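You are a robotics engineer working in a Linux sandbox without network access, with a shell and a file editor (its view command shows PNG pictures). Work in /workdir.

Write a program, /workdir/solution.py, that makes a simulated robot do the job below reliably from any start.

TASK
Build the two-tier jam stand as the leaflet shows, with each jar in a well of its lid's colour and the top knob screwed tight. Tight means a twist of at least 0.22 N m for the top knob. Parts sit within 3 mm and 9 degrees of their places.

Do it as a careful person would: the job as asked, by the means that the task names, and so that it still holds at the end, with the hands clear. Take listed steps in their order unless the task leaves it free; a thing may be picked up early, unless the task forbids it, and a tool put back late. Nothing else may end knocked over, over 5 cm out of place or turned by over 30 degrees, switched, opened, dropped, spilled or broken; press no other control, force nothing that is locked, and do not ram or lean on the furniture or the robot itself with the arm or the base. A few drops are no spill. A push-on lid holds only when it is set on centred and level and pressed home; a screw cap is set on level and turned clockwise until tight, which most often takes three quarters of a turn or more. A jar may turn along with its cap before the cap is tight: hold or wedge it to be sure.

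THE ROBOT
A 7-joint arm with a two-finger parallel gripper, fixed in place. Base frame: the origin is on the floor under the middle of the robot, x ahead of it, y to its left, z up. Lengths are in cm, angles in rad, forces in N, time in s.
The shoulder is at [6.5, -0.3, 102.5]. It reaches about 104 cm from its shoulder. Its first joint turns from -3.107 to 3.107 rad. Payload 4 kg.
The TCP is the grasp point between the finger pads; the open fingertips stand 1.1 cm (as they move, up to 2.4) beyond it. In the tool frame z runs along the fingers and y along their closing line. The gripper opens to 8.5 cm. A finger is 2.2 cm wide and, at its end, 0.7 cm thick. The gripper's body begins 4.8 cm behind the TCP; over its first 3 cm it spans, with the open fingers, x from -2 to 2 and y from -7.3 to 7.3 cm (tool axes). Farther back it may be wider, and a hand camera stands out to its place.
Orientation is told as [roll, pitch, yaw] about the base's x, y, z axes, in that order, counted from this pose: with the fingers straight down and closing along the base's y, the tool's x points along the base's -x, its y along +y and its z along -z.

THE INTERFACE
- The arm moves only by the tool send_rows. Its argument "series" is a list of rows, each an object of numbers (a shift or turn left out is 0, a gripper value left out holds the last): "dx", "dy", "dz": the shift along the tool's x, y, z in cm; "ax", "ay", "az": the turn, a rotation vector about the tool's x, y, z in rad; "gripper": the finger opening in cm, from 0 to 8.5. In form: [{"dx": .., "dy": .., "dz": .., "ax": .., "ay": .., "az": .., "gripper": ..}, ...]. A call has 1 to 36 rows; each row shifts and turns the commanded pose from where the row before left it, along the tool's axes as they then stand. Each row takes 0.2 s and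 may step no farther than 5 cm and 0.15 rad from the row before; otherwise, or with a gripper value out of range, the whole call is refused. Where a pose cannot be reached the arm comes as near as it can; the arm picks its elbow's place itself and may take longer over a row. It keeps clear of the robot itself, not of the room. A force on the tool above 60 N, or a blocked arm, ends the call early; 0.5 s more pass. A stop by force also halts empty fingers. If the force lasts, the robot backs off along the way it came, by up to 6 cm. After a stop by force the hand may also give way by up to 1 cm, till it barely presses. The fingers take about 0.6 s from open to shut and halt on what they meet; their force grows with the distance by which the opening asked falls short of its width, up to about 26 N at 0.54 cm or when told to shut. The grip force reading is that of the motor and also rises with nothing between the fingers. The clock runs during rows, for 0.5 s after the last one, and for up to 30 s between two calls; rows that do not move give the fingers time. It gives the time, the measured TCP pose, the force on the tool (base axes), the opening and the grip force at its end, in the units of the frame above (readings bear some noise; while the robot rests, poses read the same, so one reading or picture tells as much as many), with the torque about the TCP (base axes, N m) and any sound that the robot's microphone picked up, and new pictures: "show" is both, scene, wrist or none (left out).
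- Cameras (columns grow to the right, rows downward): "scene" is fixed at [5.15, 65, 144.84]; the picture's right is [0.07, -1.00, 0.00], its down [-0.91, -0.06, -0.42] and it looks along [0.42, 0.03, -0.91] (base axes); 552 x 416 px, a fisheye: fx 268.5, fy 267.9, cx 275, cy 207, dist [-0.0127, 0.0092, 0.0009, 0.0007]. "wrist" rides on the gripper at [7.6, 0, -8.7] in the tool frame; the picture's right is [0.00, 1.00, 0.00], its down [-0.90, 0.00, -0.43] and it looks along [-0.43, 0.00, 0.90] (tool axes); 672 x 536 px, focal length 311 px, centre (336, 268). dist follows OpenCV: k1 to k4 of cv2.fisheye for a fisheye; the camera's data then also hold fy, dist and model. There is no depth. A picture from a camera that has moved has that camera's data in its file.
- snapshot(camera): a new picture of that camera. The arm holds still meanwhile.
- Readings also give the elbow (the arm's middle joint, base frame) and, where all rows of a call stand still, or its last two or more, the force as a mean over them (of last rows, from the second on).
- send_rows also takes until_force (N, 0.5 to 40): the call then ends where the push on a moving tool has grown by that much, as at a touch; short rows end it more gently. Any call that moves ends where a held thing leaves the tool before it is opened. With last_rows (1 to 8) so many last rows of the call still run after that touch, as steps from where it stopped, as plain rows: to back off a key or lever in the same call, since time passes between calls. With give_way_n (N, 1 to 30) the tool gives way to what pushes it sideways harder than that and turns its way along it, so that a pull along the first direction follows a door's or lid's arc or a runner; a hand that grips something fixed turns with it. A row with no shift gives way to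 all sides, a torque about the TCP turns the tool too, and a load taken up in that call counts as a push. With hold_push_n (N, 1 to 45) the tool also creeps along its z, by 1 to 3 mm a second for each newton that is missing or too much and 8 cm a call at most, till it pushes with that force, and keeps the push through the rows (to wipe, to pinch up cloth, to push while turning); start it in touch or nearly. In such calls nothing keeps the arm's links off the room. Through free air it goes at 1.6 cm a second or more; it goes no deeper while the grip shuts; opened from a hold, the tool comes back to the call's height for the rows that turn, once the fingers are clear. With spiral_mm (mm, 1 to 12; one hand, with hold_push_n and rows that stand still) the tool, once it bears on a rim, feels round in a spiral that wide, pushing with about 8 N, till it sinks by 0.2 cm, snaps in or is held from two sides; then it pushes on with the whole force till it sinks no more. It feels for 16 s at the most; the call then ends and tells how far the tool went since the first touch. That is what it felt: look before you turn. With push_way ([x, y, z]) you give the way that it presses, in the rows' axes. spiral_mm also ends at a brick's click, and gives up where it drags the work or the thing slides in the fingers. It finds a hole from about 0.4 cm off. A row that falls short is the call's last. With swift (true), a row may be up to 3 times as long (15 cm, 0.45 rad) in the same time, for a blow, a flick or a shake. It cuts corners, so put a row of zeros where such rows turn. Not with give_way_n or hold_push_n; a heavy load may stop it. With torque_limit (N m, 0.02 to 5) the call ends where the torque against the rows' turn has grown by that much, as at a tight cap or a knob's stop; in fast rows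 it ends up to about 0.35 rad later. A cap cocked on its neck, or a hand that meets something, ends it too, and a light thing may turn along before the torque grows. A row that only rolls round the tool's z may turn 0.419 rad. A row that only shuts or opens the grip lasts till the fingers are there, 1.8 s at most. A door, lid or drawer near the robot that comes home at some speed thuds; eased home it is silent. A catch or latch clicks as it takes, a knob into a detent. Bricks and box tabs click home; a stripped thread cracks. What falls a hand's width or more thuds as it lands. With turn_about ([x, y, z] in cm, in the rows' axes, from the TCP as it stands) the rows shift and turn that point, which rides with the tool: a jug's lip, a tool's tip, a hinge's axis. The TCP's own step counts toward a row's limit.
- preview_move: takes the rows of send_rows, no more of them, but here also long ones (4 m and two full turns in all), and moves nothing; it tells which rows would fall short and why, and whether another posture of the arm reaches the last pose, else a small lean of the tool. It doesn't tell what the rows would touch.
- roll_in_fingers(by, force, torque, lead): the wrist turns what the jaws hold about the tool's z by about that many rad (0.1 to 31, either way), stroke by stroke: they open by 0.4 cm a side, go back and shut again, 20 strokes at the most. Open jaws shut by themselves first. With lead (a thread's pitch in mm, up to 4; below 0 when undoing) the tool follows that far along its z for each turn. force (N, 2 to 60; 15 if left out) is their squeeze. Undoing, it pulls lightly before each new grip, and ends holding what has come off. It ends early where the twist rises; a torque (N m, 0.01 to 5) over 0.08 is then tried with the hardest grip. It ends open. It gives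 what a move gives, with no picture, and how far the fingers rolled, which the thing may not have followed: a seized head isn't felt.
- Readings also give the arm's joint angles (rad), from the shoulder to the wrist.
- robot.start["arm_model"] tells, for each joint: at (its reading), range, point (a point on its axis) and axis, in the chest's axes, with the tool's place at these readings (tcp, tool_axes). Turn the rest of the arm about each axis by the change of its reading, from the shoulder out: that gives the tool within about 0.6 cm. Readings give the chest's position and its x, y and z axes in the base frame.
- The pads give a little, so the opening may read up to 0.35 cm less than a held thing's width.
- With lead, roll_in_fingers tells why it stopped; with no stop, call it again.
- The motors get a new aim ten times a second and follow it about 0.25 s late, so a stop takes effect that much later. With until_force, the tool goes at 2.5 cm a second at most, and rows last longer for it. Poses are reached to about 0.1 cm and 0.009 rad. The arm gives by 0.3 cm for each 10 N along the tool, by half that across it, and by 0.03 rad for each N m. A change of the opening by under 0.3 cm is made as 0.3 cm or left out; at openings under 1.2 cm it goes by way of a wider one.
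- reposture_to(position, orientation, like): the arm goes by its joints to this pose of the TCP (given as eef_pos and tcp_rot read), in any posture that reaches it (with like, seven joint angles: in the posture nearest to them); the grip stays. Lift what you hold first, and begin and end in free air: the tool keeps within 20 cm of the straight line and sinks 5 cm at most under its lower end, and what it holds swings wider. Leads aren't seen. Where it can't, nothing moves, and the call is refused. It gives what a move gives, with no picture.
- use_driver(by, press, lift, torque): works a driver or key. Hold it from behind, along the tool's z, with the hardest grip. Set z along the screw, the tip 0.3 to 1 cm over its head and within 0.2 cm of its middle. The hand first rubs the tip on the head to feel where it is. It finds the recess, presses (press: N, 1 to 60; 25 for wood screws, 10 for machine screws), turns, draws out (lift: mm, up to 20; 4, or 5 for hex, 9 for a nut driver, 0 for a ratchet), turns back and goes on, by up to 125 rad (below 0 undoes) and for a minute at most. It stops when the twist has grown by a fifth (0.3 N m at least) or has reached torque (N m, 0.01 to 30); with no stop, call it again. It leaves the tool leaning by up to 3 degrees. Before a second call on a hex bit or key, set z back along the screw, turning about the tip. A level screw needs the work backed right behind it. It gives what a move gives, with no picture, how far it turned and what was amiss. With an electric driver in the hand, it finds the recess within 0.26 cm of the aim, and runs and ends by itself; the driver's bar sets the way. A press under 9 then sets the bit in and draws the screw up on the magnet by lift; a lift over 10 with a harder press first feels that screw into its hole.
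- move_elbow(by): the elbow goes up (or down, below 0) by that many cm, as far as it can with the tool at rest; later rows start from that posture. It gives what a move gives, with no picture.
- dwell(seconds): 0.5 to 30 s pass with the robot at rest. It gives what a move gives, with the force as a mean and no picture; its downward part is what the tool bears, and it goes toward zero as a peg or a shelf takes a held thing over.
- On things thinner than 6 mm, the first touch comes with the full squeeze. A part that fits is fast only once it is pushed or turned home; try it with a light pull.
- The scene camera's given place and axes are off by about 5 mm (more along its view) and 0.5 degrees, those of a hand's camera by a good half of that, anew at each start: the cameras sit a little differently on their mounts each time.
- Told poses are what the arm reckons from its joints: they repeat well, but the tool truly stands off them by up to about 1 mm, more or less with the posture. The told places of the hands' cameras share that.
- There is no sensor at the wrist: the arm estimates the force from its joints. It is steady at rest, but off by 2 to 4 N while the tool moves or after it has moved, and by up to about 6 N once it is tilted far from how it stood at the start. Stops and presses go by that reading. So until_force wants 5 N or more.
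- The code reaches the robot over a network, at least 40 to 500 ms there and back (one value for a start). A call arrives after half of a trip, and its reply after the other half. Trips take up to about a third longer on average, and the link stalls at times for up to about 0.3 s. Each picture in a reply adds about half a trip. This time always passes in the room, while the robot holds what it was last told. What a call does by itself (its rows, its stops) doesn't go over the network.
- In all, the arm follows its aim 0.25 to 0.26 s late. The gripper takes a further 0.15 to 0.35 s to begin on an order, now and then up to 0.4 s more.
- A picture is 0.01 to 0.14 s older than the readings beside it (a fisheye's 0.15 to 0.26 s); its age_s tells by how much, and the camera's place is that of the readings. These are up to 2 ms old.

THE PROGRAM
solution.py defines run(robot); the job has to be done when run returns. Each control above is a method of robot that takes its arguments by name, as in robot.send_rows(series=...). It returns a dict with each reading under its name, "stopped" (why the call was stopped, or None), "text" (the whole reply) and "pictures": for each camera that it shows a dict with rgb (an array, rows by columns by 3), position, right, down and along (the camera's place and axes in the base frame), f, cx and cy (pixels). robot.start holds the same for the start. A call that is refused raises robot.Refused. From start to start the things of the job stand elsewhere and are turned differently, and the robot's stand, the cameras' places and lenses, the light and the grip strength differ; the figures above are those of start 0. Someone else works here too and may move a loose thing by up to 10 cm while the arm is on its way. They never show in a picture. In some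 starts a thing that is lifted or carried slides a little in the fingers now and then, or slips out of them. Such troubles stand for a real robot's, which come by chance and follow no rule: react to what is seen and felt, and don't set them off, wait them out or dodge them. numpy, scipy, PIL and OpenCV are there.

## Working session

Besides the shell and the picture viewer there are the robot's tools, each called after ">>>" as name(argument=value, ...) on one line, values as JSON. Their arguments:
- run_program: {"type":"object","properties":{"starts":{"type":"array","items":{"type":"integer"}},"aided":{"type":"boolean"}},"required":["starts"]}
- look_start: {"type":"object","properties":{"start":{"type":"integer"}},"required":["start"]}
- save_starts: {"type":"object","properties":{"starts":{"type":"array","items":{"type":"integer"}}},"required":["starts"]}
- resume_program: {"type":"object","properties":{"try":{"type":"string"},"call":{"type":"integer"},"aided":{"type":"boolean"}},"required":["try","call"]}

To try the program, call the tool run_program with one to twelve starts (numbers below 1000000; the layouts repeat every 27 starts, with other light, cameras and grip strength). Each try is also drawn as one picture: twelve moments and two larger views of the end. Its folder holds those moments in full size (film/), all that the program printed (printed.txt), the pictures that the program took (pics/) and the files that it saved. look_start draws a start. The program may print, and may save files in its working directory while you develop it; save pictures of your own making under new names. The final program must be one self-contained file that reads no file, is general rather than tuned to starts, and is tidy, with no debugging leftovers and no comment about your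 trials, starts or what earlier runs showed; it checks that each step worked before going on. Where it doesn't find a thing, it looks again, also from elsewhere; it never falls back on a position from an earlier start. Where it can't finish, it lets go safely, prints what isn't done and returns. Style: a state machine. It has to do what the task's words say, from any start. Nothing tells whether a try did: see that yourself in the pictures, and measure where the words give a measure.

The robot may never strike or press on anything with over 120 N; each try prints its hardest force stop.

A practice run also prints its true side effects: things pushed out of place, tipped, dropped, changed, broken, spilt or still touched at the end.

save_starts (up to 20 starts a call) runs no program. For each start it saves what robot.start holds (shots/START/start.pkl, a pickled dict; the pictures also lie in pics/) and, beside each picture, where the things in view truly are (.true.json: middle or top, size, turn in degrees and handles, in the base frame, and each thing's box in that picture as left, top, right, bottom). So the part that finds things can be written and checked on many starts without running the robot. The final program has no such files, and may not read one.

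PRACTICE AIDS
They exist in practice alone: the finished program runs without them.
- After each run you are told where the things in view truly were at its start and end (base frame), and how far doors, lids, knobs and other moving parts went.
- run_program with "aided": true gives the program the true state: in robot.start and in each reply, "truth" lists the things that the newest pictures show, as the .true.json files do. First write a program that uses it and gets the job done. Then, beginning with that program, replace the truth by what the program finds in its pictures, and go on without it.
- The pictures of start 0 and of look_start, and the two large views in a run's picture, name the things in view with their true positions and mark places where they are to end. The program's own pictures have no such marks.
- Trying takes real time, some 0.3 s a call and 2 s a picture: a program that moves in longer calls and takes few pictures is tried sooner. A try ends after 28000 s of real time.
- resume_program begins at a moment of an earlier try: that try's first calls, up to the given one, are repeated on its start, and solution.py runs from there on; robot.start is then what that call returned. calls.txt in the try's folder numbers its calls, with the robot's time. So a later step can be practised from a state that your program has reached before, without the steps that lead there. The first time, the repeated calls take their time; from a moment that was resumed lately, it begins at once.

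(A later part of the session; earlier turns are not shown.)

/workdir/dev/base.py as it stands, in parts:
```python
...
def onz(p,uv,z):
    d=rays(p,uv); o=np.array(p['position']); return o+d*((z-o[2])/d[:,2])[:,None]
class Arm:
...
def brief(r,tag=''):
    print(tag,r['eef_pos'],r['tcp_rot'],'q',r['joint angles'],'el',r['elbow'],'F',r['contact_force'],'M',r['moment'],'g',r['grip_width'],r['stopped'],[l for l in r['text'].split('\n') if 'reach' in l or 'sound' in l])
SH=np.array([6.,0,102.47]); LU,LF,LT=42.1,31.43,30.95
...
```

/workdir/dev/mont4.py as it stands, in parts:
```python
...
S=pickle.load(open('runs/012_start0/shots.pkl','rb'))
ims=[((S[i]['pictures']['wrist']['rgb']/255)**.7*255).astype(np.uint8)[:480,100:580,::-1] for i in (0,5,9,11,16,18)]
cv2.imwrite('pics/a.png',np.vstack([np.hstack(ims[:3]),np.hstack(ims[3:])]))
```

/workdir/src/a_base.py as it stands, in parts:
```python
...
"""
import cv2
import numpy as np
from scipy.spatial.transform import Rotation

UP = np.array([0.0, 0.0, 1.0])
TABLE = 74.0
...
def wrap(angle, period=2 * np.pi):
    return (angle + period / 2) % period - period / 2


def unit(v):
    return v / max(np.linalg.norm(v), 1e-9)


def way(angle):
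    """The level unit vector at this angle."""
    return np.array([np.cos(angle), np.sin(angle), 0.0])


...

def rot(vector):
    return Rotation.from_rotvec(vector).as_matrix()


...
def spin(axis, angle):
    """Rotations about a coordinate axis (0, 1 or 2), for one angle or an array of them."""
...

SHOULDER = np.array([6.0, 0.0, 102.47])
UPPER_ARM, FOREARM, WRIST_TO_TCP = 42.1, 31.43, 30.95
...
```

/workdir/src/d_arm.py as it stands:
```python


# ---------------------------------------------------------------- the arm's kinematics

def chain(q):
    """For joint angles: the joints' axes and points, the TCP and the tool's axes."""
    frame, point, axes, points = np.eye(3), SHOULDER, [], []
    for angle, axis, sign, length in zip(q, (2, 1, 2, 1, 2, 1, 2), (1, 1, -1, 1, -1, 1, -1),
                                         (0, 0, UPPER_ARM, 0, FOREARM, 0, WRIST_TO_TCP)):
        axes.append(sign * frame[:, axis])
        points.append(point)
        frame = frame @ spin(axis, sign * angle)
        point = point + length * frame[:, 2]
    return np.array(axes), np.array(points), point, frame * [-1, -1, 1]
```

View /workdir/pics/a.png

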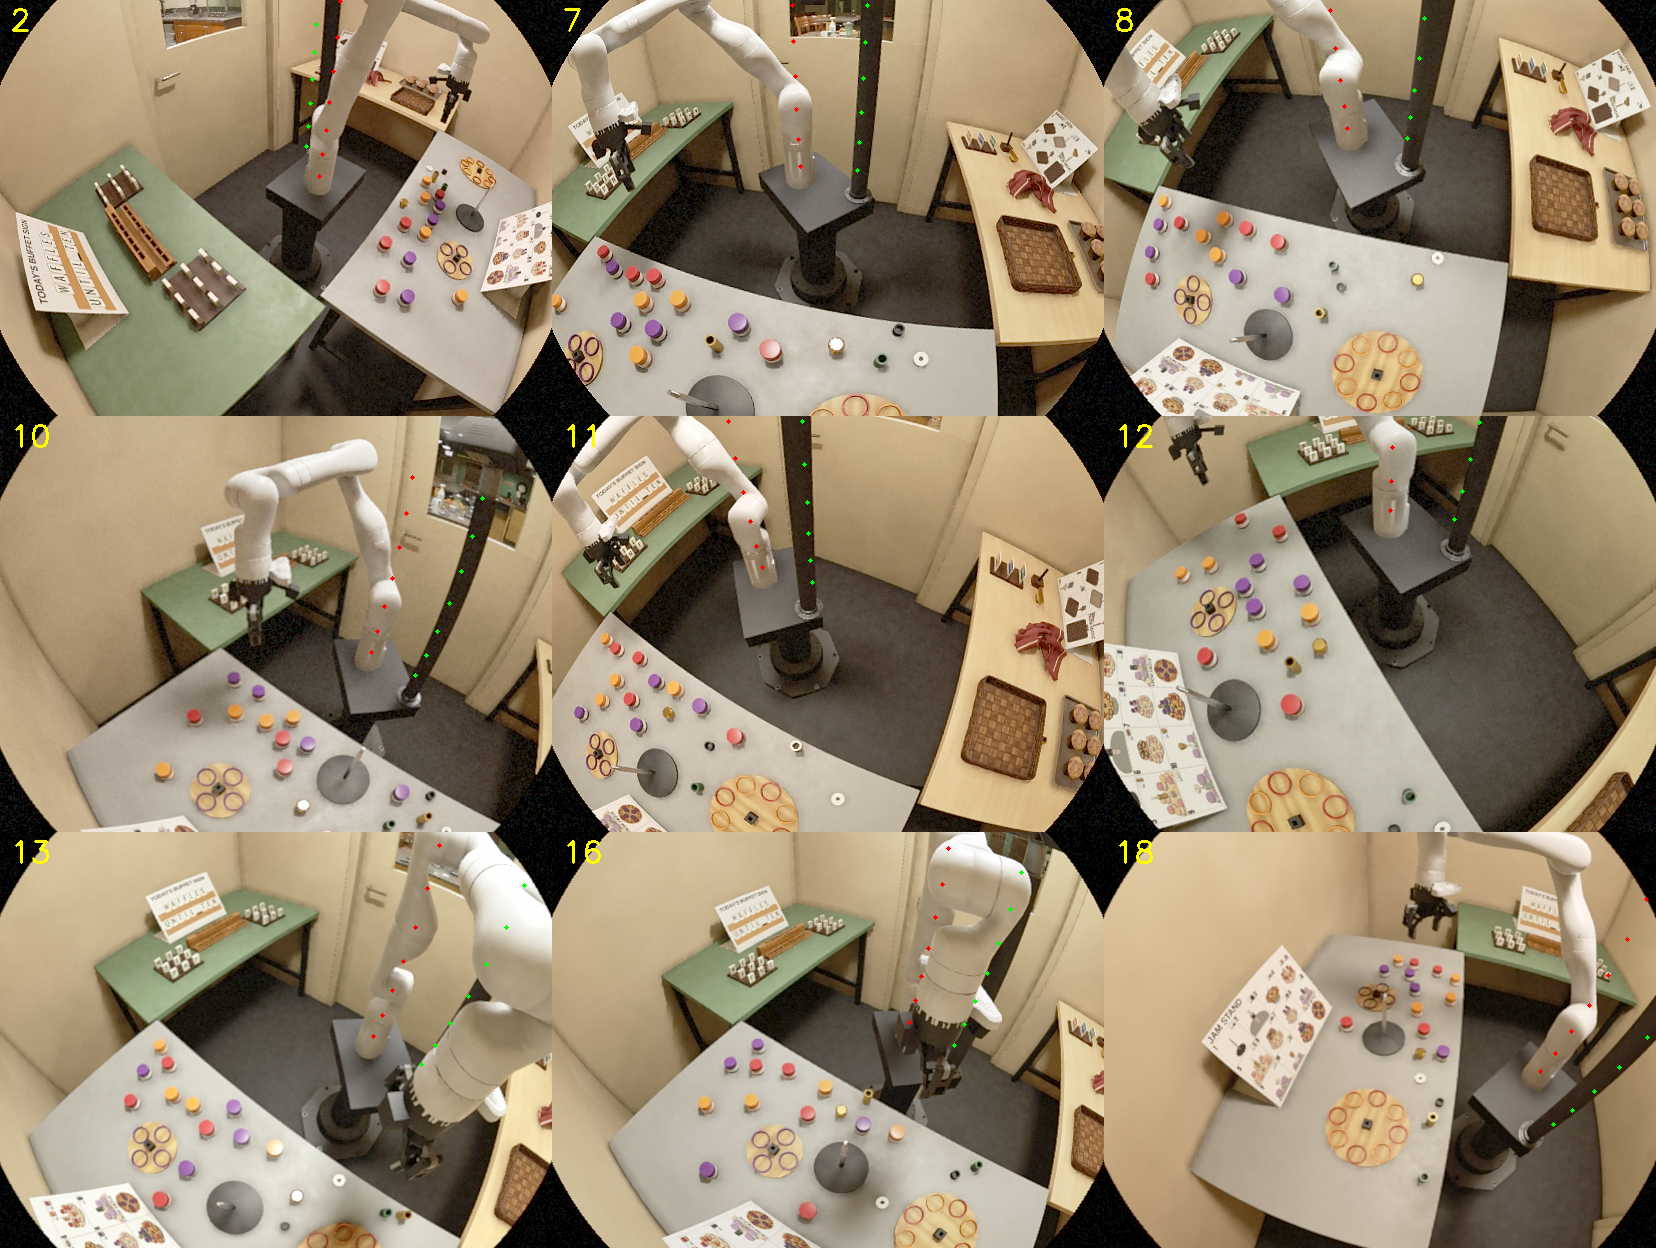

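```bash
cd /workdir && rm src/d_arm.py && python3 - <<'E'
s=open('src/a_base.py').read()
s=s.replace('''import cv2
import numpy as np
from scipy.spatial.transform import Rotation
''','''from collections import Counter, namedtuple

import cv2
import numpy as np
from scipy.spatial.transform import Rotation
''')
a=s.index('def way(angle)'); b=s.index('def rot(vector)')
s=s[:a]+'''def ramp(x, low, high):
    """0 at low, 1 at high."""
    return np.clip((x - low) / (high - low), 0, 1)


def way(angle):
    """The level unit vector at this angle, or one for each of an array of angles."""
    return np.stack([np.cos(angle), np.sin(angle), np.zeros_like(angle)], -1)


def circle(count):
    return way((np.arange(count) + 0.5) * 2 * np.pi / count)


def apart(a, b):
    """The level distance between points."""
    a, b = np.asarray(a), np.asarray(b)
    return np.hypot(a[..., 0] - b[..., 0], a[..., 1] - b[..., 1])


def bearing(a, b):
    """The direction in which b lies from a."""
    a, b = np.asarray(a), np.asarray(b)
    return np.arctan2(b[..., 1] - a[..., 1], b[..., 0] - a[..., 0])


def at_height(point, z):
    return np.array([point[0], point[1], z], float)


def combinations(*lists):
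    """All ways to take one value from each list, as rows."""
    return np.stack(np.meshgrid(*lists, indexing="ij"), -1).reshape(-1, len(lists)).astype(float)


def separation(*gaps):
    """The signed distance that results from gaps along directions at right angles."""
    outside = np.sqrt(sum(np.maximum(gap, 0) ** 2 for gap in gaps))
    widest = gaps[0]
    for gap in gaps[1:]:
        widest = np.maximum(widest, gap)
    return outside + np.minimum(widest, 0)


'''+s[b:]
a=s.index('SHOULDER = '); 
s=s[:a]+'''# A pose of the hand is [x, y, z, heading, tilt]: the camera is on the heading's side of the
# hand, and the fingers are swung that way from straight down by the tilt.

SHOULDER = np.array([6.0, 0.0, 102.47])
MAST = np.array([-7.7, 13.0])
UPPER_ARM, FOREARM, WRIST_TO_TCP = 42.1, 31.43, 30.95
JOINT_LIMITS = np.array([3.05, 2.2, 3.05, 2.53, 3.05, 2.04, 3.05])
FINGERS_DOWN = np.diag([-1.0, 1.0, -1.0])
OPEN, PAD = 8.5, 1.1  # the widest opening, and half the width of a finger


def azimuth(point):
    return bearing(SHOULDER, point)


def radius(point):
    return apart(point, SHOULDER)


def attitude(heading, tilt):
    """The tool's axes at this heading and tilt."""
    return spin(2, heading) @ spin(1, -np.asarray(tilt)) @ np.diag([1.0, -1.0, -1.0])


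def axes_at(poses):
    return attitude(poses[..., 3], poses[..., 4])


def raised(poses, height):
    return poses + np.multiply.outer(height, [0, 0, 1, 0, 0])


def tool_pose(reply):
    turn = Rotation.from_euler("xyz", reply["tcp_rot"]).as_matrix()
    return np.array(reply["eef_pos"], float), turn @ FINGERS_DOWN


def fingertip(opening):
    """How far the fingertips stand beyond the TCP."""
    return np.sqrt(5.7 ** 2 - (opening / 2 - 0.65) ** 2) - 3.3


def hand_hulls(opening):
    """Convex pieces of the hand that its camera sees, as corner points in the tool frame."""
    gap, tip = opening / 2, fingertip(opening)
    knuckle = combinations((-1.9, 1.9), (gap + 0.1, gap + 3.1), (tip - 4.7,))
    pad = np.vstack([combinations((-PAD, PAD), (gap, gap + 0.85), (tip,)),
                     combinations((-PAD, PAD), (gap, gap + 1.4), (tip - 1.9, tip - 3.8))])
    joint = np.vstack([combinations((-1.4, 1.4), (gap + 0.1, gap + 1.9), (tip - 3.5,)), knuckle])
    links = np.vstack([knuckle, combinations((-1.9, 1.9), (0.7, 7.3), (-7.0,))])
    right = [pad, joint, links]
    return right + [h * [1, -1, 1] for h in right] + [combinations((-2, 2), (-3.5, 3.5), (-4.8, -7.0))]


def hand_boxes(opening):
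    """One half of the hand, from the fingertip to the wrist, as ranges along the tool's axes."""
    gap, tip = opening / 2, fingertip(opening)
    return np.array([[(-PAD, PAD), (gap, gap + 0.9), (tip - 1.0, tip)],
                     [(-PAD, PAD), (gap, gap + 1.35), (tip - 3.8, tip - 1.0)],
                     [(-1.95, 1.95), (gap, gap + 3.1), (-4.8, tip - 3.8)],
                     [(-2.0, 2.0), (-1.0, 6.4 + 0.22 * gap), (-10.4, -4.8)],
                     [(-5.5, 0.0), (-1.0, 2.0), (-12.4, -8.7)],
                     [(0.0, 10.2), (-1.0, 1.5), (-12.5, -8.4)],
                     [(-3.75, 3.75), (-1.0, 3.75), (-15.0, -10.4)],
                     [(-4.5, 8.6), (-1.0, 4.6), (-17.5, -14.3)],
                     [(-4.5, 4.5), (-1.0, 4.5), (-WRIST_TO_TCP, -17.5)]])
'''
open('src/a_base.py','w').write(s)
E
cat > src/b_parts.py <<'E'


# ---------------------------------------------------------------- the parts

RED, ORANGE, PURPLE = "red jar", "orange jar", "purple jar"
FOOT, LARGE, SMALL = "foot", "large tier", "small tier"
BLACK, BRASS, GREEN = "black sleeve", "brass sleeve", "green sleeve"
WASHER, KNOB = "washer", "top knob"
JARS, TIERS, SLEEVES = (RED, ORANGE, PURPLE), (LARGE, SMALL), (BLACK, BRASS, GREEN)
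STACK = (BLACK, LARGE, BRASS, SMALL, GREEN, WASHER, KNOB)  # on the post, from the bottom up

# radius and height
SIZE = {RED: (2.08, 4.2), ORANGE: (2.08, 4.2), PURPLE: (2.08, 4.2),
        FOOT: (7.2, 20.6), LARGE: (11.5, 2.8), SMALL: (7.8, 2.8),
        BLACK: (1.23, 2.0), BRASS: (1.23, 5.2), GREEN: (1.23, 3.4),
        WASHER: (1.62, 0.8), KNOB: (1.63, 3.6)}
COUNT = {kind: 4 if kind in JARS else 1 for kind in SIZE}

FOOT_RIM, FOOT_TOP, POST_TOP = 1.0, 2.0, 17.2  # heights on the foot; the stud stands on the post
PLATE, RING = 0.7, 1.3  # heights on a tier
LID, KNOB_HEAD = 2.9, (1.8, 3.1)  # heights on a jar and on the knob
POST, HUB, HOLE = 0.49, 1.24, 0.54  # half widths of the square shapes
STUD, STUD_TIP, SLEEVE_BORE, WASHER_BORE, KNOB_TOP = 0.38, 0.26, 0.89, 0.52, 1.27  # radii
WELL, WELL_RING = 2.25, 2.64  # radii of a well, inside and outside


def wells(tier):
    """The middles of a tier's wells in its own frame, each with the jar that it takes."""
    if tier == LARGE:
        return [(8.7 * way(k * np.pi / 4), (RED, ORANGE)[k % 2]) for k in range(8)]
    return [(5.0 * way(k * np.pi / 2), PURPLE) for k in range(4)]


def seat(kind):
    """The height at which a part sits on the post."""
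    return TABLE + FOOT_TOP + sum(SIZE[below][1] for below in STACK[:STACK.index(kind)])


def line(a, b, count, weight):
    """Edge samples (point, tangent, weight) along a straight edge."""
    s = (np.arange(count)[:, None] + 0.5) / count
    return np.hstack([a + s * (b - a), np.tile(np.append(unit(b - a), weight), (count, 1))])


def round_edges(eye, r, z0, z1, count, middle=(0, 0, 0), bore=False, crease=0.5, low=0.4, sides=0):
    """Edge samples of a cylinder or a bore that are seen from eye.

    crease weighs the near end's rim where it meets a visible wall, low the far end's rim.
    """
    out = circle(count)
    to_eye = (eye - middle) * [1, 1, 0]
    wall_seen = (out @ to_eye > r) != bore
    if eye[2] < (z0 + z1) / 2:
        z0, z1 = z1, z0
    cap_seen = abs(eye[2] - z0) > abs(z1 - z0)
    found = []
    for z, weight in ((z1, np.where(wall_seen, crease if cap_seen else 1.0, float(cap_seen))),
                      (z0, low * wall_seen)):
        found.append(np.column_stack([middle + r * out + z * UP, np.cross(UP, out), weight]))
    distance = np.linalg.norm(to_eye)
    if sides and distance > r + 0.15 * abs(eye[2] - z1):
        for sign in (-1, 1):
            side = middle + r * way(bearing(middle, eye) + sign * np.arccos(r / distance))
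            found.append(line(side + z0 * UP, side + z1 * UP, sides, 1.0))
    found = np.vstack(found)
    return found[found[:, 6] > 0]


def square_edges(eye, half, z0, z1, count, rim=1.0, upright=1.0, crease=0.5):
    """Edge samples of the top rim and the upright edges of a square prism."""
    found = [np.zeros((0, 7))]
    for k in range(4):
        normal, onward = way(k * np.pi / 2), way((k + 1) * np.pi / 2)
        corner = half * (normal + onward)
        seen = eye @ normal > half, eye @ onward > half
        if rim:
            middle = half * normal + z1 * UP
            found.append(line(middle - 0.8 * half * onward, middle + 0.8 * half * onward,
                              count, rim * (crease if seen[0] else 1.0)))
        if upright and any(seen):
            found.append(line(corner + z0 * UP, corner + z1 * UP, count, upright * (crease if all(seen) else 1.0)))
    return np.vstack(found)


def outline(kind, eye):
    """Edge samples of a part as seen from eye, all in the part's own frame."""
    r, height = SIZE[kind]
    if kind in JARS:
        found = [round_edges(eye, r, LID, height - 0.05, 48, crease=0, low=0.3, sides=3)]
    elif kind in SLEEVES:
        found = [round_edges(eye, r, 0, height, 32, low=0.3, sides=int(2 * height)),
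                 round_edges(eye, SLEEVE_BORE, 0, height, 24, bore=True, crease=1, low=0)]
    elif kind == WASHER:
        found = [round_edges(eye, r, 0, height, 40, crease=1, low=0),
                 round_edges(eye, WASHER_BORE, 0, height, 12, bore=True, crease=1, low=0)]
    elif kind == KNOB:
        found = [round_edges(eye, r, *KNOB_HEAD, 40, crease=0, low=0.5, sides=3),
                 round_edges(eye, KNOB_TOP, 0, height, 10, crease=1, low=0)]
    elif kind in TIERS:
        found = [round_edges(eye, r, 0, PLATE, 72, crease=0.3, low=0),
                 square_edges(eye, HUB, PLATE, height, 5, upright=0.5),
                 square_edges(eye, HOLE, 0, height, 2, upright=0, crease=1)]
        for middle, _ in wells(kind):
            found.append(round_edges(eye, WELL_RING, PLATE, RING, 20, middle, crease=0))
            found.append(round_edges(eye, WELL, PLATE, RING, 20, middle, bore=True, crease=0))
    else:
        found = [round_edges(eye, r, 0, FOOT_RIM, 72, crease=0, low=0.3),
                 round_edges(eye, STUD, POST_TOP + 0.5, height - 0.2, 12, crease=0, low=0, sides=8),
                 round_edges(eye, STUD_TIP, 0, height, 12, crease=1, low=0)]
    return np.vstack(found)


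class Thing:
    """A part and its pose: the middle of its underside, and its axes."""

    def __init__(self, kind, origin, axes=None, score=0.0):
        self.kind, self.score = kind, score
        self.origin = np.array(origin, float)
        self.axes = np.eye(3) if axes is None else np.array(axes, float)
        self.radius, self.height = SIZE[kind]

    def copy(self):
        return Thing(self.kind, self.origin, self.axes, self.score)

    def take_pose(self, other):
        self.origin, self.axes = other.origin.copy(), other.axes.copy()

    def point(self, local):
        return self.origin + np.asarray(local, float) @ self.axes.T

    def out_of(self, origin, axes):
        """This thing, taken from a frame with this origin and these axes into the base frame."""
        return Thing(self.kind, origin + axes @ self.origin, axes @ self.axes, self.score)

    def into(self, origin, axes):
        return self.out_of(-axes.T @ origin, axes.T)

    @property
    def middle(self):
        return self.point(self.height / 2 * UP)

    @property
    def yaw(self):
        return float(np.arctan2(self.axes[1, 0], self.axes[0, 0]))

    @property
    def lean(self):
        return float(np.arccos(np.clip(self.axes[2, 2], -1, 1)))

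    def edges(self, eye):
        """Points, tangents and weights of the edges that are seen from eye."""
        found = outline(self.kind, (eye - self.origin) @ self.axes)
        return self.point(found[:, :3]), found[:, 3:6] @ self.axes.T, found[:, 6]

    def solids(self):
        """Upright cylinders (x, y, radius, bottom, top) that enclose the thing."""
        if self.lean > 0.3:
            x, y, z = self.middle
            half = self.radius * np.sin(self.lean) + self.height / 2 * abs(np.cos(self.lean))
            return np.array([[x, y, np.hypot(self.radius, self.height / 2), z - half, z + half]])
        if self.kind == FOOT:
            shape = [(self.radius, FOOT_RIM), (4.0, 1.8), (POST * 2 ** 0.5, self.height)]
        elif self.kind in TIERS:
            shape = [(self.radius, RING), (HUB * 2 ** 0.5, self.height)]
        else:
            shape = [(self.radius, self.height)]
        x, y, z = self.origin
        return np.array([[x, y, r, z, z + top] for r, top in shape])


def solids_of(things):
    return np.vstack([np.zeros((0, 5))] + [thing.solids() for thing in things])
E
cat > src/c_vision.py <<'E'


# ---------------------------------------------------------------- pictures and outlines

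def sample(image, uv):
    """Values of an image at an array of pixel places."""
    flat = np.asarray(uv, np.float32).reshape(-1, 2)
    size = len(flat)
    grid = np.resize(flat, (size // 1000 + 1, 1000, 2))
    values = cv2.remap(image, grid, None, cv2.INTER_LINEAR, borderMode=cv2.BORDER_REPLICATE)
    return values.reshape((-1,) + image.shape[2:])[:size].reshape(np.shape(uv)[:-1] + image.shape[2:])


def blur(image, sigma):
    return cv2.GaussianBlur(image, (0, 0), sigma)


class Mount:
    """What is learnt about the hand camera: its offset from the told pose, and its colour cast."""

    def __init__(self):
        self.offset = np.zeros(6)
        self.cast = np.array([1.04, 1.0, 0.9], np.float32)

    def learn_cast(self, views):
        grey = np.vstack([view.grey_pixels(view.rgb / self.cast) for view in views])
        if len(grey) > 1000:
            cast = np.median(grey, 0) * self.cast
            self.cast = cast / cast.mean()
        for view in views:
            view.update()


class View:
    """A picture of the hand camera with its geometry, colours and edges."""

    def __init__(self, reply, mount):
        picture = reply["pictures"]["wrist"]
        self.mount = mount
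        self.blockers = []
        self.tcp, self.tool = tool_pose(reply)
        self.opening = float(reply["grip_width"])
        self.told_eye = np.array(picture["position"], float)
        self.told_axes = np.array([picture["right"], picture["down"], picture["along"]], float)
        self.focal, self.centre = picture["f"], np.array([picture["cx"], picture["cy"]], float)
        self.rgb = blur(np.asarray(picture["rgb"], np.float32), 0.8)
        gain = 1 / (blur(self.rgb.mean(2), 4) + 20)[..., None]
        self.gx = cv2.Sobel(self.rgb, cv2.CV_32F, 1, 0, scale=1 / 8) * gain
        self.gy = cv2.Sobel(self.rgb, cv2.CV_32F, 0, 1, scale=1 / 8) * gain
        xx, yy, xy = (self.gx ** 2).sum(2), (self.gy ** 2).sum(2), (self.gx * self.gy).sum(2)
        self.grain = np.dstack([xx - yy, 2 * xy]) / (xx + yy + 0.1 ** 2)[..., None]
        self.update()

    def update(self):
        """Takes over the mount's calibration."""
        self.eye = self.told_eye + self.mount.offset[:3] @ self.told_axes
        self.axes = rot(self.mount.offset[3:]).T @ self.told_axes
        hidden = np.zeros(self.rgb.shape[:2], np.uint8)
        for corners in hand_hulls(self.opening):
            uv = self.project(self.tcp + corners @ self.tool.T)
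            cv2.fillConvexPoly(hidden, cv2.convexHull(np.round(uv).astype(np.int32)), 1)
        hidden[[0, -1]] = hidden[:, [0, -1]] = 1
        margin = 9 if self.mount.offset.any() else 25
        self.clear = (1 - cv2.dilate(hidden, np.ones((margin, margin), np.uint8))).astype(np.float32)
        balanced = self.rgb / self.mount.cast
        grey = self.grey_pixels(balanced)
        self.colour = balanced / (float(np.median(grey.mean(1))) if len(grey) > 300 else 140.0)

    def grey_pixels(self, image):
        pixels = image[::4, ::4][self.clear[::4, ::4] > 0]
        return pixels[(pixels.min(1) > 0.8 * pixels.max(1)) & (pixels.max(1) > 75)]

    def project(self, points):
        local = (np.asarray(points) - self.eye) @ self.axes.T
        return self.centre + self.focal * local[..., :2] / np.maximum(local[..., 2:], 0.5)

    def on_level(self, uv, z):
        """Where the rays through these pixels meet a level plane."""
        flat = (np.asarray(uv, float) - self.centre) / self.focal
        rays = flat @ self.axes[:2] + self.axes[2]
        return self.eye + rays * (z - self.eye[2]) / np.minimum(rays[..., 2:], -0.05)

    def scale(self, point):
        """Pixels for each cm at this point."""
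        return self.focal / max((point - self.eye) @ self.axes[2], 1.0)

    def unblocked(self, points, own=None):
        """Which of these points no blocker hides; own is the thing that they lie on."""
        free = np.ones(points.shape[:-1], bool)
        ray = self.eye - points
        length = np.maximum((ray[..., :2] ** 2).sum(-1), 1e-9)
        for x, y, r, bottom, top in solids_of(thing for thing in self.blockers if thing is not own):
            enter = np.maximum((bottom - points[..., 2]) / np.maximum(ray[..., 2], 1e-6), 0)
            leave = np.minimum((top - 0.05 - points[..., 2]) / np.maximum(ray[..., 2], 1e-6), 1)
            nearest = (((x, y) - points[..., :2]) * ray[..., :2]).sum(-1) / length
            passing = points + ray * np.minimum(np.maximum(nearest, enter), leave)[..., None]
            free &= (enter > leave) | (apart(passing, (x, y)) > r + 0.1)
        return free

    def shows(self, points, own=None):
        return (sample(self.clear, self.project(points)) > 0.99) & self.unblocked(points, own)

    def colours(self, points, own=None):
        """The colours of those points that are in view."""
        return sample(self.colour, self.project(points))[self.shows(points, own)]

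    def coverage(self, thing):
        """The share of a thing's outline that is in view."""
        points, _, weights = thing.edges(self.eye)
        return float(weights @ self.shows(points, thing) / weights.sum())

    def trace(self, thing):
        """A thing's edges in this picture: points, pixels, pixel normals, weights, and their full sum."""
        points, tangents, weights = thing.edges(self.eye)
        uv = self.project(points)
        step = self.project(points + 0.01 * tangents) - uv
        normals = step[:, ::-1] * [1, -1] / np.maximum(np.linalg.norm(step, axis=1, keepdims=True), 1e-9)
        return points, uv, normals, weights * self.unblocked(points, thing), weights.sum()

    def match(self, thing, shifts, most=1000):
        """How well edges run along a thing's outline (-1 to 1), for each shift of it in pixels."""
        _, uv, normals, weights, whole = self.trace(thing)
        stride = np.count_nonzero(weights) // most + 1
        keep = np.flatnonzero(weights)[::stride]
        if not len(keep):
            return np.zeros(len(shifts))
        uv, (nx, ny), weights = uv[keep], normals[keep].T, weights[keep] * stride
        places = uv + shifts[:, None]
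        seen = sample(self.clear, places) * weights
        agreement = (sample(self.grain, places) * np.stack([nx ** 2 - ny ** 2, 2 * nx * ny], 1)).sum(-1)
        least = 0.15 if thing in self.blockers else 0.5
        return (agreement * seen).sum(1) / np.maximum(seen.sum(1), least * whole)

    def support(self, thing):
        return float(self.match(thing, np.zeros((1, 2)))[0])

    def slide(self, thing, reach):
        """Shifts a thing on its level, by up to reach, to where its outline matches best."""
        anchor = thing.middle if thing.lean > 0.3 else thing.point(UP * min(thing.height, 3.0))
        span = min(reach * self.scale(anchor), 100)
        steps = np.linspace(-span, span, 2 * int(span / 1.4) + 3)
        shifts = combinations(steps, steps)
        scores = self.match(thing, shifts, 130)
        best = int(np.argmax(scores))
        thing.origin = thing.origin + self.on_level(self.project(anchor) + shifts[best], anchor[2]) - anchor
        return float(scores[best])

    def across(self, places, normals):
        """The strength of the picture's edges at these places, across these normals."""
        change = sample(self.gx, places) * normals[..., :1] + sample(self.gy, places) * normals[..., 1:]
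        return np.linalg.norm(change, axis=-1)

    def measure(self, thing, reach):
        """Finds the picture's edges near a thing's outline.

        Gives the outline's points, their gaps to the edges in pixels, the gaps' gradients
        with respect to a shift of the points, and weights.
        """
        points, uv, normals, weights, _ = self.trace(thing)
        steps = np.arange(-reach - 0.5, reach + 0.6, 0.5)
        strength = self.across(uv[:, None] + steps[:, None] * normals[:, None], normals[:, None])
        left, mid, right = strength[:, :-2], strength[:, 1:-1], strength[:, 2:]
        peaks = (mid >= left) * (mid > right) * np.sqrt(mid) * np.exp(-0.5 * (steps[1:-1] / reach) ** 2)
        pick = np.arange(len(uv)), peaks.argmax(1)
        left, mid, right = left[pick], mid[pick], right[pick]
        gaps = steps[1:-1][pick[1]] + 0.25 * (right - left) / np.maximum(2 * mid - left - right, 1e-6)
        weights = weights * (peaks[pick] > 0) * ramp(mid, 0.03, 0.14) * (sample(self.clear, uv) > 0.99)
        depth = np.maximum((points - self.eye) @ self.axes[2], 0.5)
        inward = -(normals * (uv - self.centre)).sum(1) / self.focal
        gradients = np.column_stack([normals, inward]) @ self.axes * (self.focal / depth)[:, None]
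        keep = weights > 0
        return points[keep], gaps[keep], gradients[keep], weights[keep]


def at_rest(thing):
    """The ways in which a thing at rest may be off: rows of (shift, turn), each one standard deviation."""
    turns = thing.kind in TIERS or thing.lean > 0.3
    return np.diag([2.0, 2.0, 0, 0, 0, 0.3 * turns])


def adjust(sightings, freedom=at_rest, mount=None, reaches=(3, 2, 2, 1.5)):
    """Fits things to the pictures that show them; sightings is a list of (thing, views).

    With a mount, the camera's offset is fitted along with them.
    """
    views = {view for _, seen in sightings for view in seen}
    ways = [freedom(thing) for thing, _ in sightings]
    mount_ways = np.diag([0.4] * 3 + [0.008] * 3)
    total = np.zeros(6 * len(sightings) + 6)
    if mount:
        total[-6:] = mount.offset / np.diag(mount_ways)
    for reach in reaches:
        normal, right = np.eye(len(total)), -total
        for i, (thing, seen) in enumerate(sightings):
            slots = np.r_[6 * i:6 * i + 6, -6:0]
            for view in seen:
                points, gaps, gradients, weights = view.measure(thing, reach)
                own = np.hstack([gradients, np.cross(points - thing.middle, gradients)]) @ ways[i].T
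                camera = -np.hstack([gradients @ view.told_axes.T,
                                     np.cross(points - view.eye, gradients) @ view.axes.T]) @ mount_ways
                rows = np.hstack([own, camera * bool(mount)])
                weights = weights / (1 + (gaps / (0.4 * reach)) ** 2) * min(1.0, 60 / max(weights.sum(), 1))
                normal[np.ix_(slots, slots)] += rows.T @ (rows * weights[:, None])
                right[slots] += rows.T @ (gaps * weights)
        change = np.linalg.solve(normal, right)
        total = total + change
        for i, (thing, _) in enumerate(sightings):
            step, middle = change[6 * i:6 * i + 6] @ ways[i], thing.middle
            thing.axes = rot(step[3:]) @ thing.axes
            thing.origin = middle + step[:3] - thing.axes[:, 2] * thing.height / 2
        if mount:
            mount.offset = total[-6:] @ mount_ways
            for view in views:
                view.update()


class Post(Thing):
    """The square part of the foot's post, whose edges tell how the foot is turned."""

    def edges(self, eye):
        found = square_edges((eye - self.origin) @ self.axes, POST, 5.0, POST_TOP - 0.3, 40, rim=0, crease=1)
        return self.point(found[:, :3]), found[:, 3:6] @ self.axes.T, found[:, 6]


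def turn_to_post(views, foot):
    """Turns the foot so that its square post fits these pictures."""
    def strength(yaw):
        post = Post(FOOT, foot.origin, spin(2, yaw))
        traces = [(view, view.trace(post)) for view in views]
        return sum(np.mean(np.sqrt(view.across(uv, normals)) * sample(view.clear, uv))
                   for view, (_, uv, normals, _, _) in traces)

    post = Post(FOOT, foot.origin, spin(2, max(np.arange(60) * np.pi / 120, key=strength)))
    adjust([(post, views)], lambda _: np.diag([0.1, 0.1, 0, 0, 0, 0.1]), reaches=(2, 2, 1.5, 1.5))
    foot.axes = post.axes


# ---------------------------------------------------------------- colours and detection

def tints(colour):
    """How much (0 to 1) each white-balanced colour looks like each material."""
    hsv = cv2.cvtColor(np.asarray(colour, np.float32).reshape(-1, 1, 3), cv2.COLOR_RGB2HSV)
    hue, saturation, value = np.moveaxis(hsv.reshape(np.shape(colour)), -1, 0)

    def near(middle, width):
        return ramp(abs(wrap(hue - middle, 360)), width + 8, width)

    shadow = near(35, 20) * ramp(saturation + 0.6 * value, 0.85, 0.7)
    return {RED: near(0, 9) * ramp(saturation, 0.15, 0.4) * ramp(value, 0.15, 0.3),
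            ORANGE: near(29, 12) * ramp(saturation, 0.2, 0.75) * ramp(value, 0.4, 0.8),
            PURPLE: near(285, 38) * ramp(saturation, 0.12, 0.35) * ramp(value, 0.06, 0.14),
            "wood": near(35, 15) * ramp(saturation, 0.25, 0.4) * ramp(value, 0.2, 0.4),
            "table": np.maximum(ramp(saturation, 0.25, 0.15), shadow) * ramp(value, 0.14, 0.24)
            * ramp(value, 1.5, 1.35)}


def ring_colours(view, thing, radii, z, count=16):
    """Colours on circles about a thing's axis, where they are in view."""
    return view.colours(thing.point(np.vstack([r * circle(count) + z * UP for r in radii])), thing)


def surroundings(view, thing):
    """Colours just outside a thing's silhouette."""
    height = FOOT_RIM if thing.kind == FOOT else thing.height
    ends = view.project(thing.point([0 * UP, height * UP]))
    rims = thing.point([(thing.radius + 0.9) * circle(20) + z * UP for z in (0, height)])
    outward = (view.project(rims) - ends[:, None]) @ (ends[1] - ends[0]) * [[-1], [1]] >= 0
    return view.colours(rims[outward], thing)


def likeness(view, thing):
    """How well (0 to 1) the colours at a thing's place suit its kind."""
    kind, height = thing.kind, thing.height
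    radii = {FOOT: (4, 6), LARGE: (3, 5), SMALL: (6.8,), KNOB: (0.4, 0.9, 1.4), WASHER: (0.9, 1.2)}
    radii = radii.get(kind, (0.8, 1.6) if kind in JARS else (1.05,))
    top = ring_colours(view, thing, radii, height if thing.radius < 5 else PLATE)
    around = surroundings(view, thing)
    if len(top) < 8 * len(radii) or len(around) < 6:
        return 0.0
    on_grey = tints(around)["table"]
    ground = np.median(around[on_grey > 0.5] if (on_grey > 0.5).sum() > 2 else around, 0)
    r, g, b = np.maximum(np.median(top, 0), 0.01) / np.maximum(ground, 0.02)
    light, blue, green = (r + g + b) / 3, b / r, g / max(r, b)
    bore = ring_colours(view, thing, (0.1 if kind == WASHER else 0.4,), height, 6)
    hollow = 1 - np.median(bore.mean(1)) / max(np.median(top.mean(1)), 0.02) if len(bore) else 0.0
    shiny = ramp(light, 1.1, 1.3) * ramp(blue, 0.98, 0.9)
    brassy = max(ramp(blue, 0.75, 0.5), shiny) * ramp(green, 1.15, 1.02) * ramp(g / r, 0.3, 0.42)
    if kind in JARS:
        fit = ramp(tints(top)[kind].mean(), 0.05, 0.45) * ramp(blue if kind == ORANGE else 0, 0.85, 0.7)
    elif kind in TIERS:
        painted = paint(view, thing, np.array([thing.yaw]))[0]
        fit = ramp(tints(top)["wood"].mean(), 0.1, 0.4) * ramp(painted, 0.1, 0.4)
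    elif kind in (FOOT, BLACK):
        fit = ramp(light, 0.85, 0.65) * ramp(green, 1.35, 1.15) * ramp(blue, 0.5, 0.7) * ramp(blue, 2.2, 1.7)
    elif kind == GREEN:
        fit = ramp(green, 1.1, 1.3)
    elif kind == WASHER:
        fit = ramp(light, 1.05, 1.2) * ramp(hollow, 0.1, 0.25) * ramp(blue, 0.55, 0.7)
    elif kind == BRASS:
        fit = brassy * ramp(hollow, 0.1, 0.4)
    else:
        fit = brassy
    return float(fit * ramp(on_grey.mean(), 0.15, 0.4))


def paint(view, tier, yaws):
    """For each of these yaws of a tier, how much of its red or purple rings shows that colour."""
    jar = wells(tier.kind)[0][1]
    rings = np.vstack([middle + (WELL + WELL_RING) / 2 * circle(12) + RING * UP
                       for middle, kind in wells(tier.kind) if kind == jar])
    points = tier.origin + np.einsum("yij,pj->ypi", spin(2, yaws), rings)
    seen = view.shows(points, tier)
    return (tints(sample(view.colour, view.project(points)))[jar] * seen).sum(1) / np.maximum(seen.sum(1), 12)


def locate(view, thing, reach):
    """Moves a thing to where its outline fits a picture, within reach of its place, and gives the support."""
    if view.slide(thing, reach) < 0.2:
        return 0.0
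    adjust([(thing, [view])], reaches=(3, 2, 1.5))
    return max(view.support(thing), 0.0)


class Chart:
    """A picture redrawn on a level plane, for finding blobs of known size."""
    CELL = 0.3

    def __init__(self, view, z):
        height = view.eye[2] - z
        ahead = view.on_level(view.centre, z) - view.eye
        middle = view.eye + ahead * min(1.0, 0.8 * height / max(np.hypot(*ahead[:2]), 1e-6))
        steps = np.arange(-1.3 * height - 4, 1.3 * height + 4, self.CELL)
        self.points = combinations(middle[0] + steps, middle[1] + steps, [z]).reshape(len(steps), -1, 3)
        uv = view.project(self.points)
        self.colour = sample(view.colour, uv)
        self.clear = sample(view.clear, uv)
        self.clear[self.clear > 0] *= view.unblocked(self.points[self.clear > 0])

    def mean(self, image, sigma):
        return blur(image * self.clear, sigma / self.CELL) / (blur(self.clear, sigma / self.CELL) + 1e-3)

    def blobs(self, image, r, floor, most, where=True):
        """The places where image is higher in a disc of radius r than round it."""
        response = (self.mean(image, 0.5 * r) - self.mean(image, 1.1 * r)) * ((self.clear > 0.99) & where)
        size = 2 * int(r / self.CELL) + 1
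        peaks = (response > floor) & (response >= cv2.dilate(response, np.ones((size, size), np.uint8)))
        return self.points[peaks][np.argsort(-response[peaks])[:most]]

    def seeds(self, wanted):
        """Places worth a closer look, each with a kind of part that might be there."""
        tint = tints(self.colour)
        red, _, blue = np.moveaxis(np.log(self.colour + 0.15), -1, 0)
        on_table = self.mean(tint["table"], 3.0) > 0.2
        on_wood = self.mean(tint["wood"], 3.0) > 0.35
        searches = [((kind,), tint[kind], 2.2, 0.1, 8) for kind in JARS]
        searches += [(SLEEVES + (KNOB,), -blue, 1.4, 0.08, 35, on_table),
                     ((WASHER, KNOB, BRASS), red, 1.6, 0.025, 35, on_table),
                     (TIERS, -self.colour[..., 0], 1.5, 0.06, 6, on_wood),
                     ((FOOT,), -blue, 7.0, 0.1, 6)]
        return [(point, kind) for kinds, *search in searches if any(kind in wanted for kind in kinds)
                for point in self.blobs(*search) for kind in kinds if kind in wanted]


def detect(view, wanted):
    """The wanted kinds of parts that stand on the table in a picture."""
    found = []
    for point, kind in Chart(view, TABLE + 2.5).seeds(wanted):
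        blob_height = FOOT_RIM if kind == FOOT else SIZE[kind][1] * (0.8 if kind in JARS + (WASHER,) else 0.6)
        thing = Thing(kind, at_height(view.on_level(view.project(point), TABLE + blob_height), TABLE))
        for reach in (1.2, 0.6) if kind in TIERS else (2.0 if kind == FOOT else 1.2,):
            if kind in TIERS:
                yaws = np.arange(45) * np.pi / 90
                thing.axes = spin(2, yaws[np.argmax(paint(view, thing, yaws))])
            match = view.slide(thing, reach)
        if match > 0.25 and likeness(view, thing) > 0.1:
            adjust([(thing, [view])], reaches=(3, 2, 1.5))
            thing.score = view.support(thing) * likeness(view, thing)
            if thing.score > 0.3:
                found.append(thing)
    return best_apart(found)


def best_apart(things):
    """Of things that claim the same place, keeps the best rated."""
    kept = []
    for thing in sorted(things, key=lambda t: -t.score * t.radius ** 0.25):
        if all(apart(thing.middle, k.middle) > 0.75 * (thing.radius + k.radius) for k in kept):
            kept.append(thing)
    return kept
E
cat > dev/lib.py <<'E'
import pickle,json,glob,time,sys
for f in sorted(glob.glob('/workdir/src/[a-z]_*.py')): exec(compile(open(f).read(),f,'exec'))
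def truth(s): return json.load(open(f'/workdir/shots/{s%27}/pics/000_scene.true.json'))['things']
TN={'jam stand foot':FOOT,'large tier':LARGE,'small tier':SMALL,'strawberry jam jar':RED,'marmalade jar':ORANGE,'grape jelly jar':PURPLE,'short black sleeve':BLACK,'long brass sleeve':BRASS,'green sleeve':GREEN,'thick washer':WASHER,'top knob':KNOB}
def draw(v,things,k=1,gam=.75,label=True):
    im=cv2.resize(((v.rgb/255)**gam*255).astype(np.uint8)[:,:,::-1],None,fx=k,fy=k,interpolation=cv2.INTER_CUBIC)
    for t in things:
        _,uv,n,w,_=v.trace(t)
        for (x,y),ok,ww in zip(uv,sample(v.clear,uv),w): 
            if abs(x)<2000 and abs(y)<2000 and ww>0 and ok>.99: cv2.circle(im,(int(round((x+.5)*k-.5)),int(round((y+.5)*k-.5))),0 if k<2 else 1,(0,255,0),-1)
        if label:
            x,y=v.project(t.middle)*k
            if abs(x)<5000 and abs(y)<5000: cv2.putText(im,f'{t.kind[:3]}{t.score:.2f}',(int(x)+12,int(y)),0,.4,(255,255,0),1)
    return im
def learn_cast(V,m): m.learn_cast(V)
SURV=[(int(f.split('start')[1].split('/')[0]),f) for f in sorted(glob.glob('/workdir/runs/009*/shots.pkl')+glob.glob('/workdir/runs/013*/shots.pkl'))]
E
cat > dev/t_det.py <<'E'
exec(open('/workdir/dev/lib.py').read())
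for s,f in SURV:
    m=Mount(); V=[View(x,m) for x in pickle.load(open(f,'rb'))]; learn_cast(V,m)
    t0=time.time(); Dt=[detect(v,SIZE) for v in V]; dt=time.time()-t0
    cl=[]
    for i,d in enumerate(Dt):
        for t in d:
            for c in cl:
                if c[0].kind==t.kind and apart(c[0].origin,t.origin)<2: c.append(t); break
            else: cl.append([t])
    print('start',s,round(dt,1),'s',m.cast,' ; '.join(k[:3].upper()+' '+'|'.join(''.join(str(min(9,int(t.score*10))) for t in c) for c in cl if c[0].kind==k) for k in SIZE))
E
python3 dev/t_det.py
```

```text
start 10 4.2 s [1.0842237 1.00557   0.9102062] RED 8888|8888|8888|68 ; ORA 6787|777|6|444|7|3 ; PUR 6|56|867|6 ; FOO 7 ; LAR 666 ; SMA 7777 ; BLA 4|877 ; BRA 88 ; GRE 878 ; WAS 3|8 ; TOP 7777|3|4|3|4|3
start 13 4.7 s [1.1091684  1.0238715  0.86695987] RED 8888|888|888|788|5 ; ORA 776|6777|6777|6|3|67|55|4 ; PUR 788|787|7678|65 ; FOO 3668 ; LAR 6656 ; SMA 777 ; BLA 3|3|7778|3 ; BRA 4|777 ; GRE 736 ; WAS 8 ; TOP 5|4|4|5|3|6567|34|3
start 15 3.9 s [1.0013356 1.0415059 0.9571584] RED 888|76|65|5 ; ORA 777|777|777|7|5|44|6 ; PUR 87|8777|7777|787|3 ; FOO 7557 ; LAR 6556 ; SMA 7667 ; BLA 4|3|3|766|3|3|5 ; BRA 5|3 ; GRE 5 ; WAS 3|3|9|5 ; TOP 4|343|3|66|3
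start 19 3.8 s [1.116058   1.0204418  0.86350036] RED 87|8|888|888 ; ORA 77|76|7|7|4|44 ; PUR 75|787|66|6 ; FOO 7765 ; LAR 6566 ; SMA 77 ; BLA 77|3|3 ; BRA 3|767 ; GRE 8777 ; WAS 898 ; TOP 334|3|3|3|5|5
start 2 3.9 s [1.0756274  1.010548   0.91382474] RED 8|68|46|8788 ; ORA 887|335|8|5|87|7|5 ; PUR 7667|67|5|57 ; FOO 3779 ; LAR 767 ; SMA 777 ; BLA 4|8788|3|3|3 ; BRA 6677 ; GRE 8688 ; WAS 888 ; TOP 5|7|4|3|3|5
start 7 4.2 s [1.0775669 1.0175416 0.9048915] RED 888|8888|8888|88888 ; ORA 7|7787|7777|777|3|7|5 ; PUR 8888|888|8778|788 ; FOO 4688 ; LAR 7677 ; SMA 588 ; BLA 8877|3|3 ; BRA 7787 ; GRE 8888 ; WAS 899 ; TOP 4|4|3|3|7877|3|3|4|33
start 1 4.5 s [1.1068745 1.0213737 0.8717516] RED 8888|888|75|6 ; ORA 7777|7876|7|6777|6776|453 ; PUR 888|6776|3|8888|66 ; FOO 8667 ; LAR 4666 ; SMA 777 ; BLA 3|3|7|5 ; BRA 77 ; GRE  ; WAS 3|99|3 ; TOP 43|34|5|4|4|3|34|3|6|3
start 12 4.3 s [1.0906125  1.0422636  0.86712396] RED 8|8888|7|8888 ; ORA 6788|57|87|78|44|7|4 ; PUR 6|58|6|45 ; FOO 6678 ; LAR 7777 ; SMA 7767 ; BLA 3|3|878|5|4|3 ; BRA 3|8 ; GRE 888 ; WAS 888 ; TOP 5|5|3|3|5
start 20 4.6 s [1.0898695 1.0231217 0.8870088] RED 8888|8888|8|7 ; ORA 5|777|7|6776|8|68|444|3 ; PUR 8887|888|787|66 ; FOO 3|6767 ; LAR 6666 ; SMA 777 ; BLA 3|877|3|3 ; BRA 8886 ; GRE 766 ; WAS 88 ; TOP 43|4|4|3|34|4|3|7|6|3
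start 21 4.1 s [1.1407071  1.0075035  0.85178924] RED 8888|8888|888|7|5 ; ORA 8|777|67|444|8 ; PUR 8888|7887|6|46|3 ; FOO 7568 ; LAR 7667 ; SMA 7777 ; BLA 877|4 ; BRA 8 ; GRE  ; WAS 3|888 ; TOP 3|3|7|4|33
start 25 4.3 s [1.0800066 1.0202184 0.8997749] RED 8888|8888|57|58|88|5 ; ORA 7787|777|7777|4454|3 ; PUR 7888|7776|6|56 ; FOO 3 ; LAR 666 ; SMA 7777 ; BLA 5|6|3|3 ; BRA 7 ; GRE 8776 ; WAS 3|99 ; TOP 43|3|5|333|6|5
start 4 4.1 s [1.0531013  1.0353147  0.91158414] RED 8888|8888|8888|8888|3 ; ORA 777|777|787|744|8|3|3 ; PUR 7888|888|6|7 ; FOO 778 ; LAR 7767 ; SMA 8777 ; BLA 3|3|777 ; BRA 8 ; GRE 7 ; WAS 889 ; TOP 4|33|4|33|5|7|43
```

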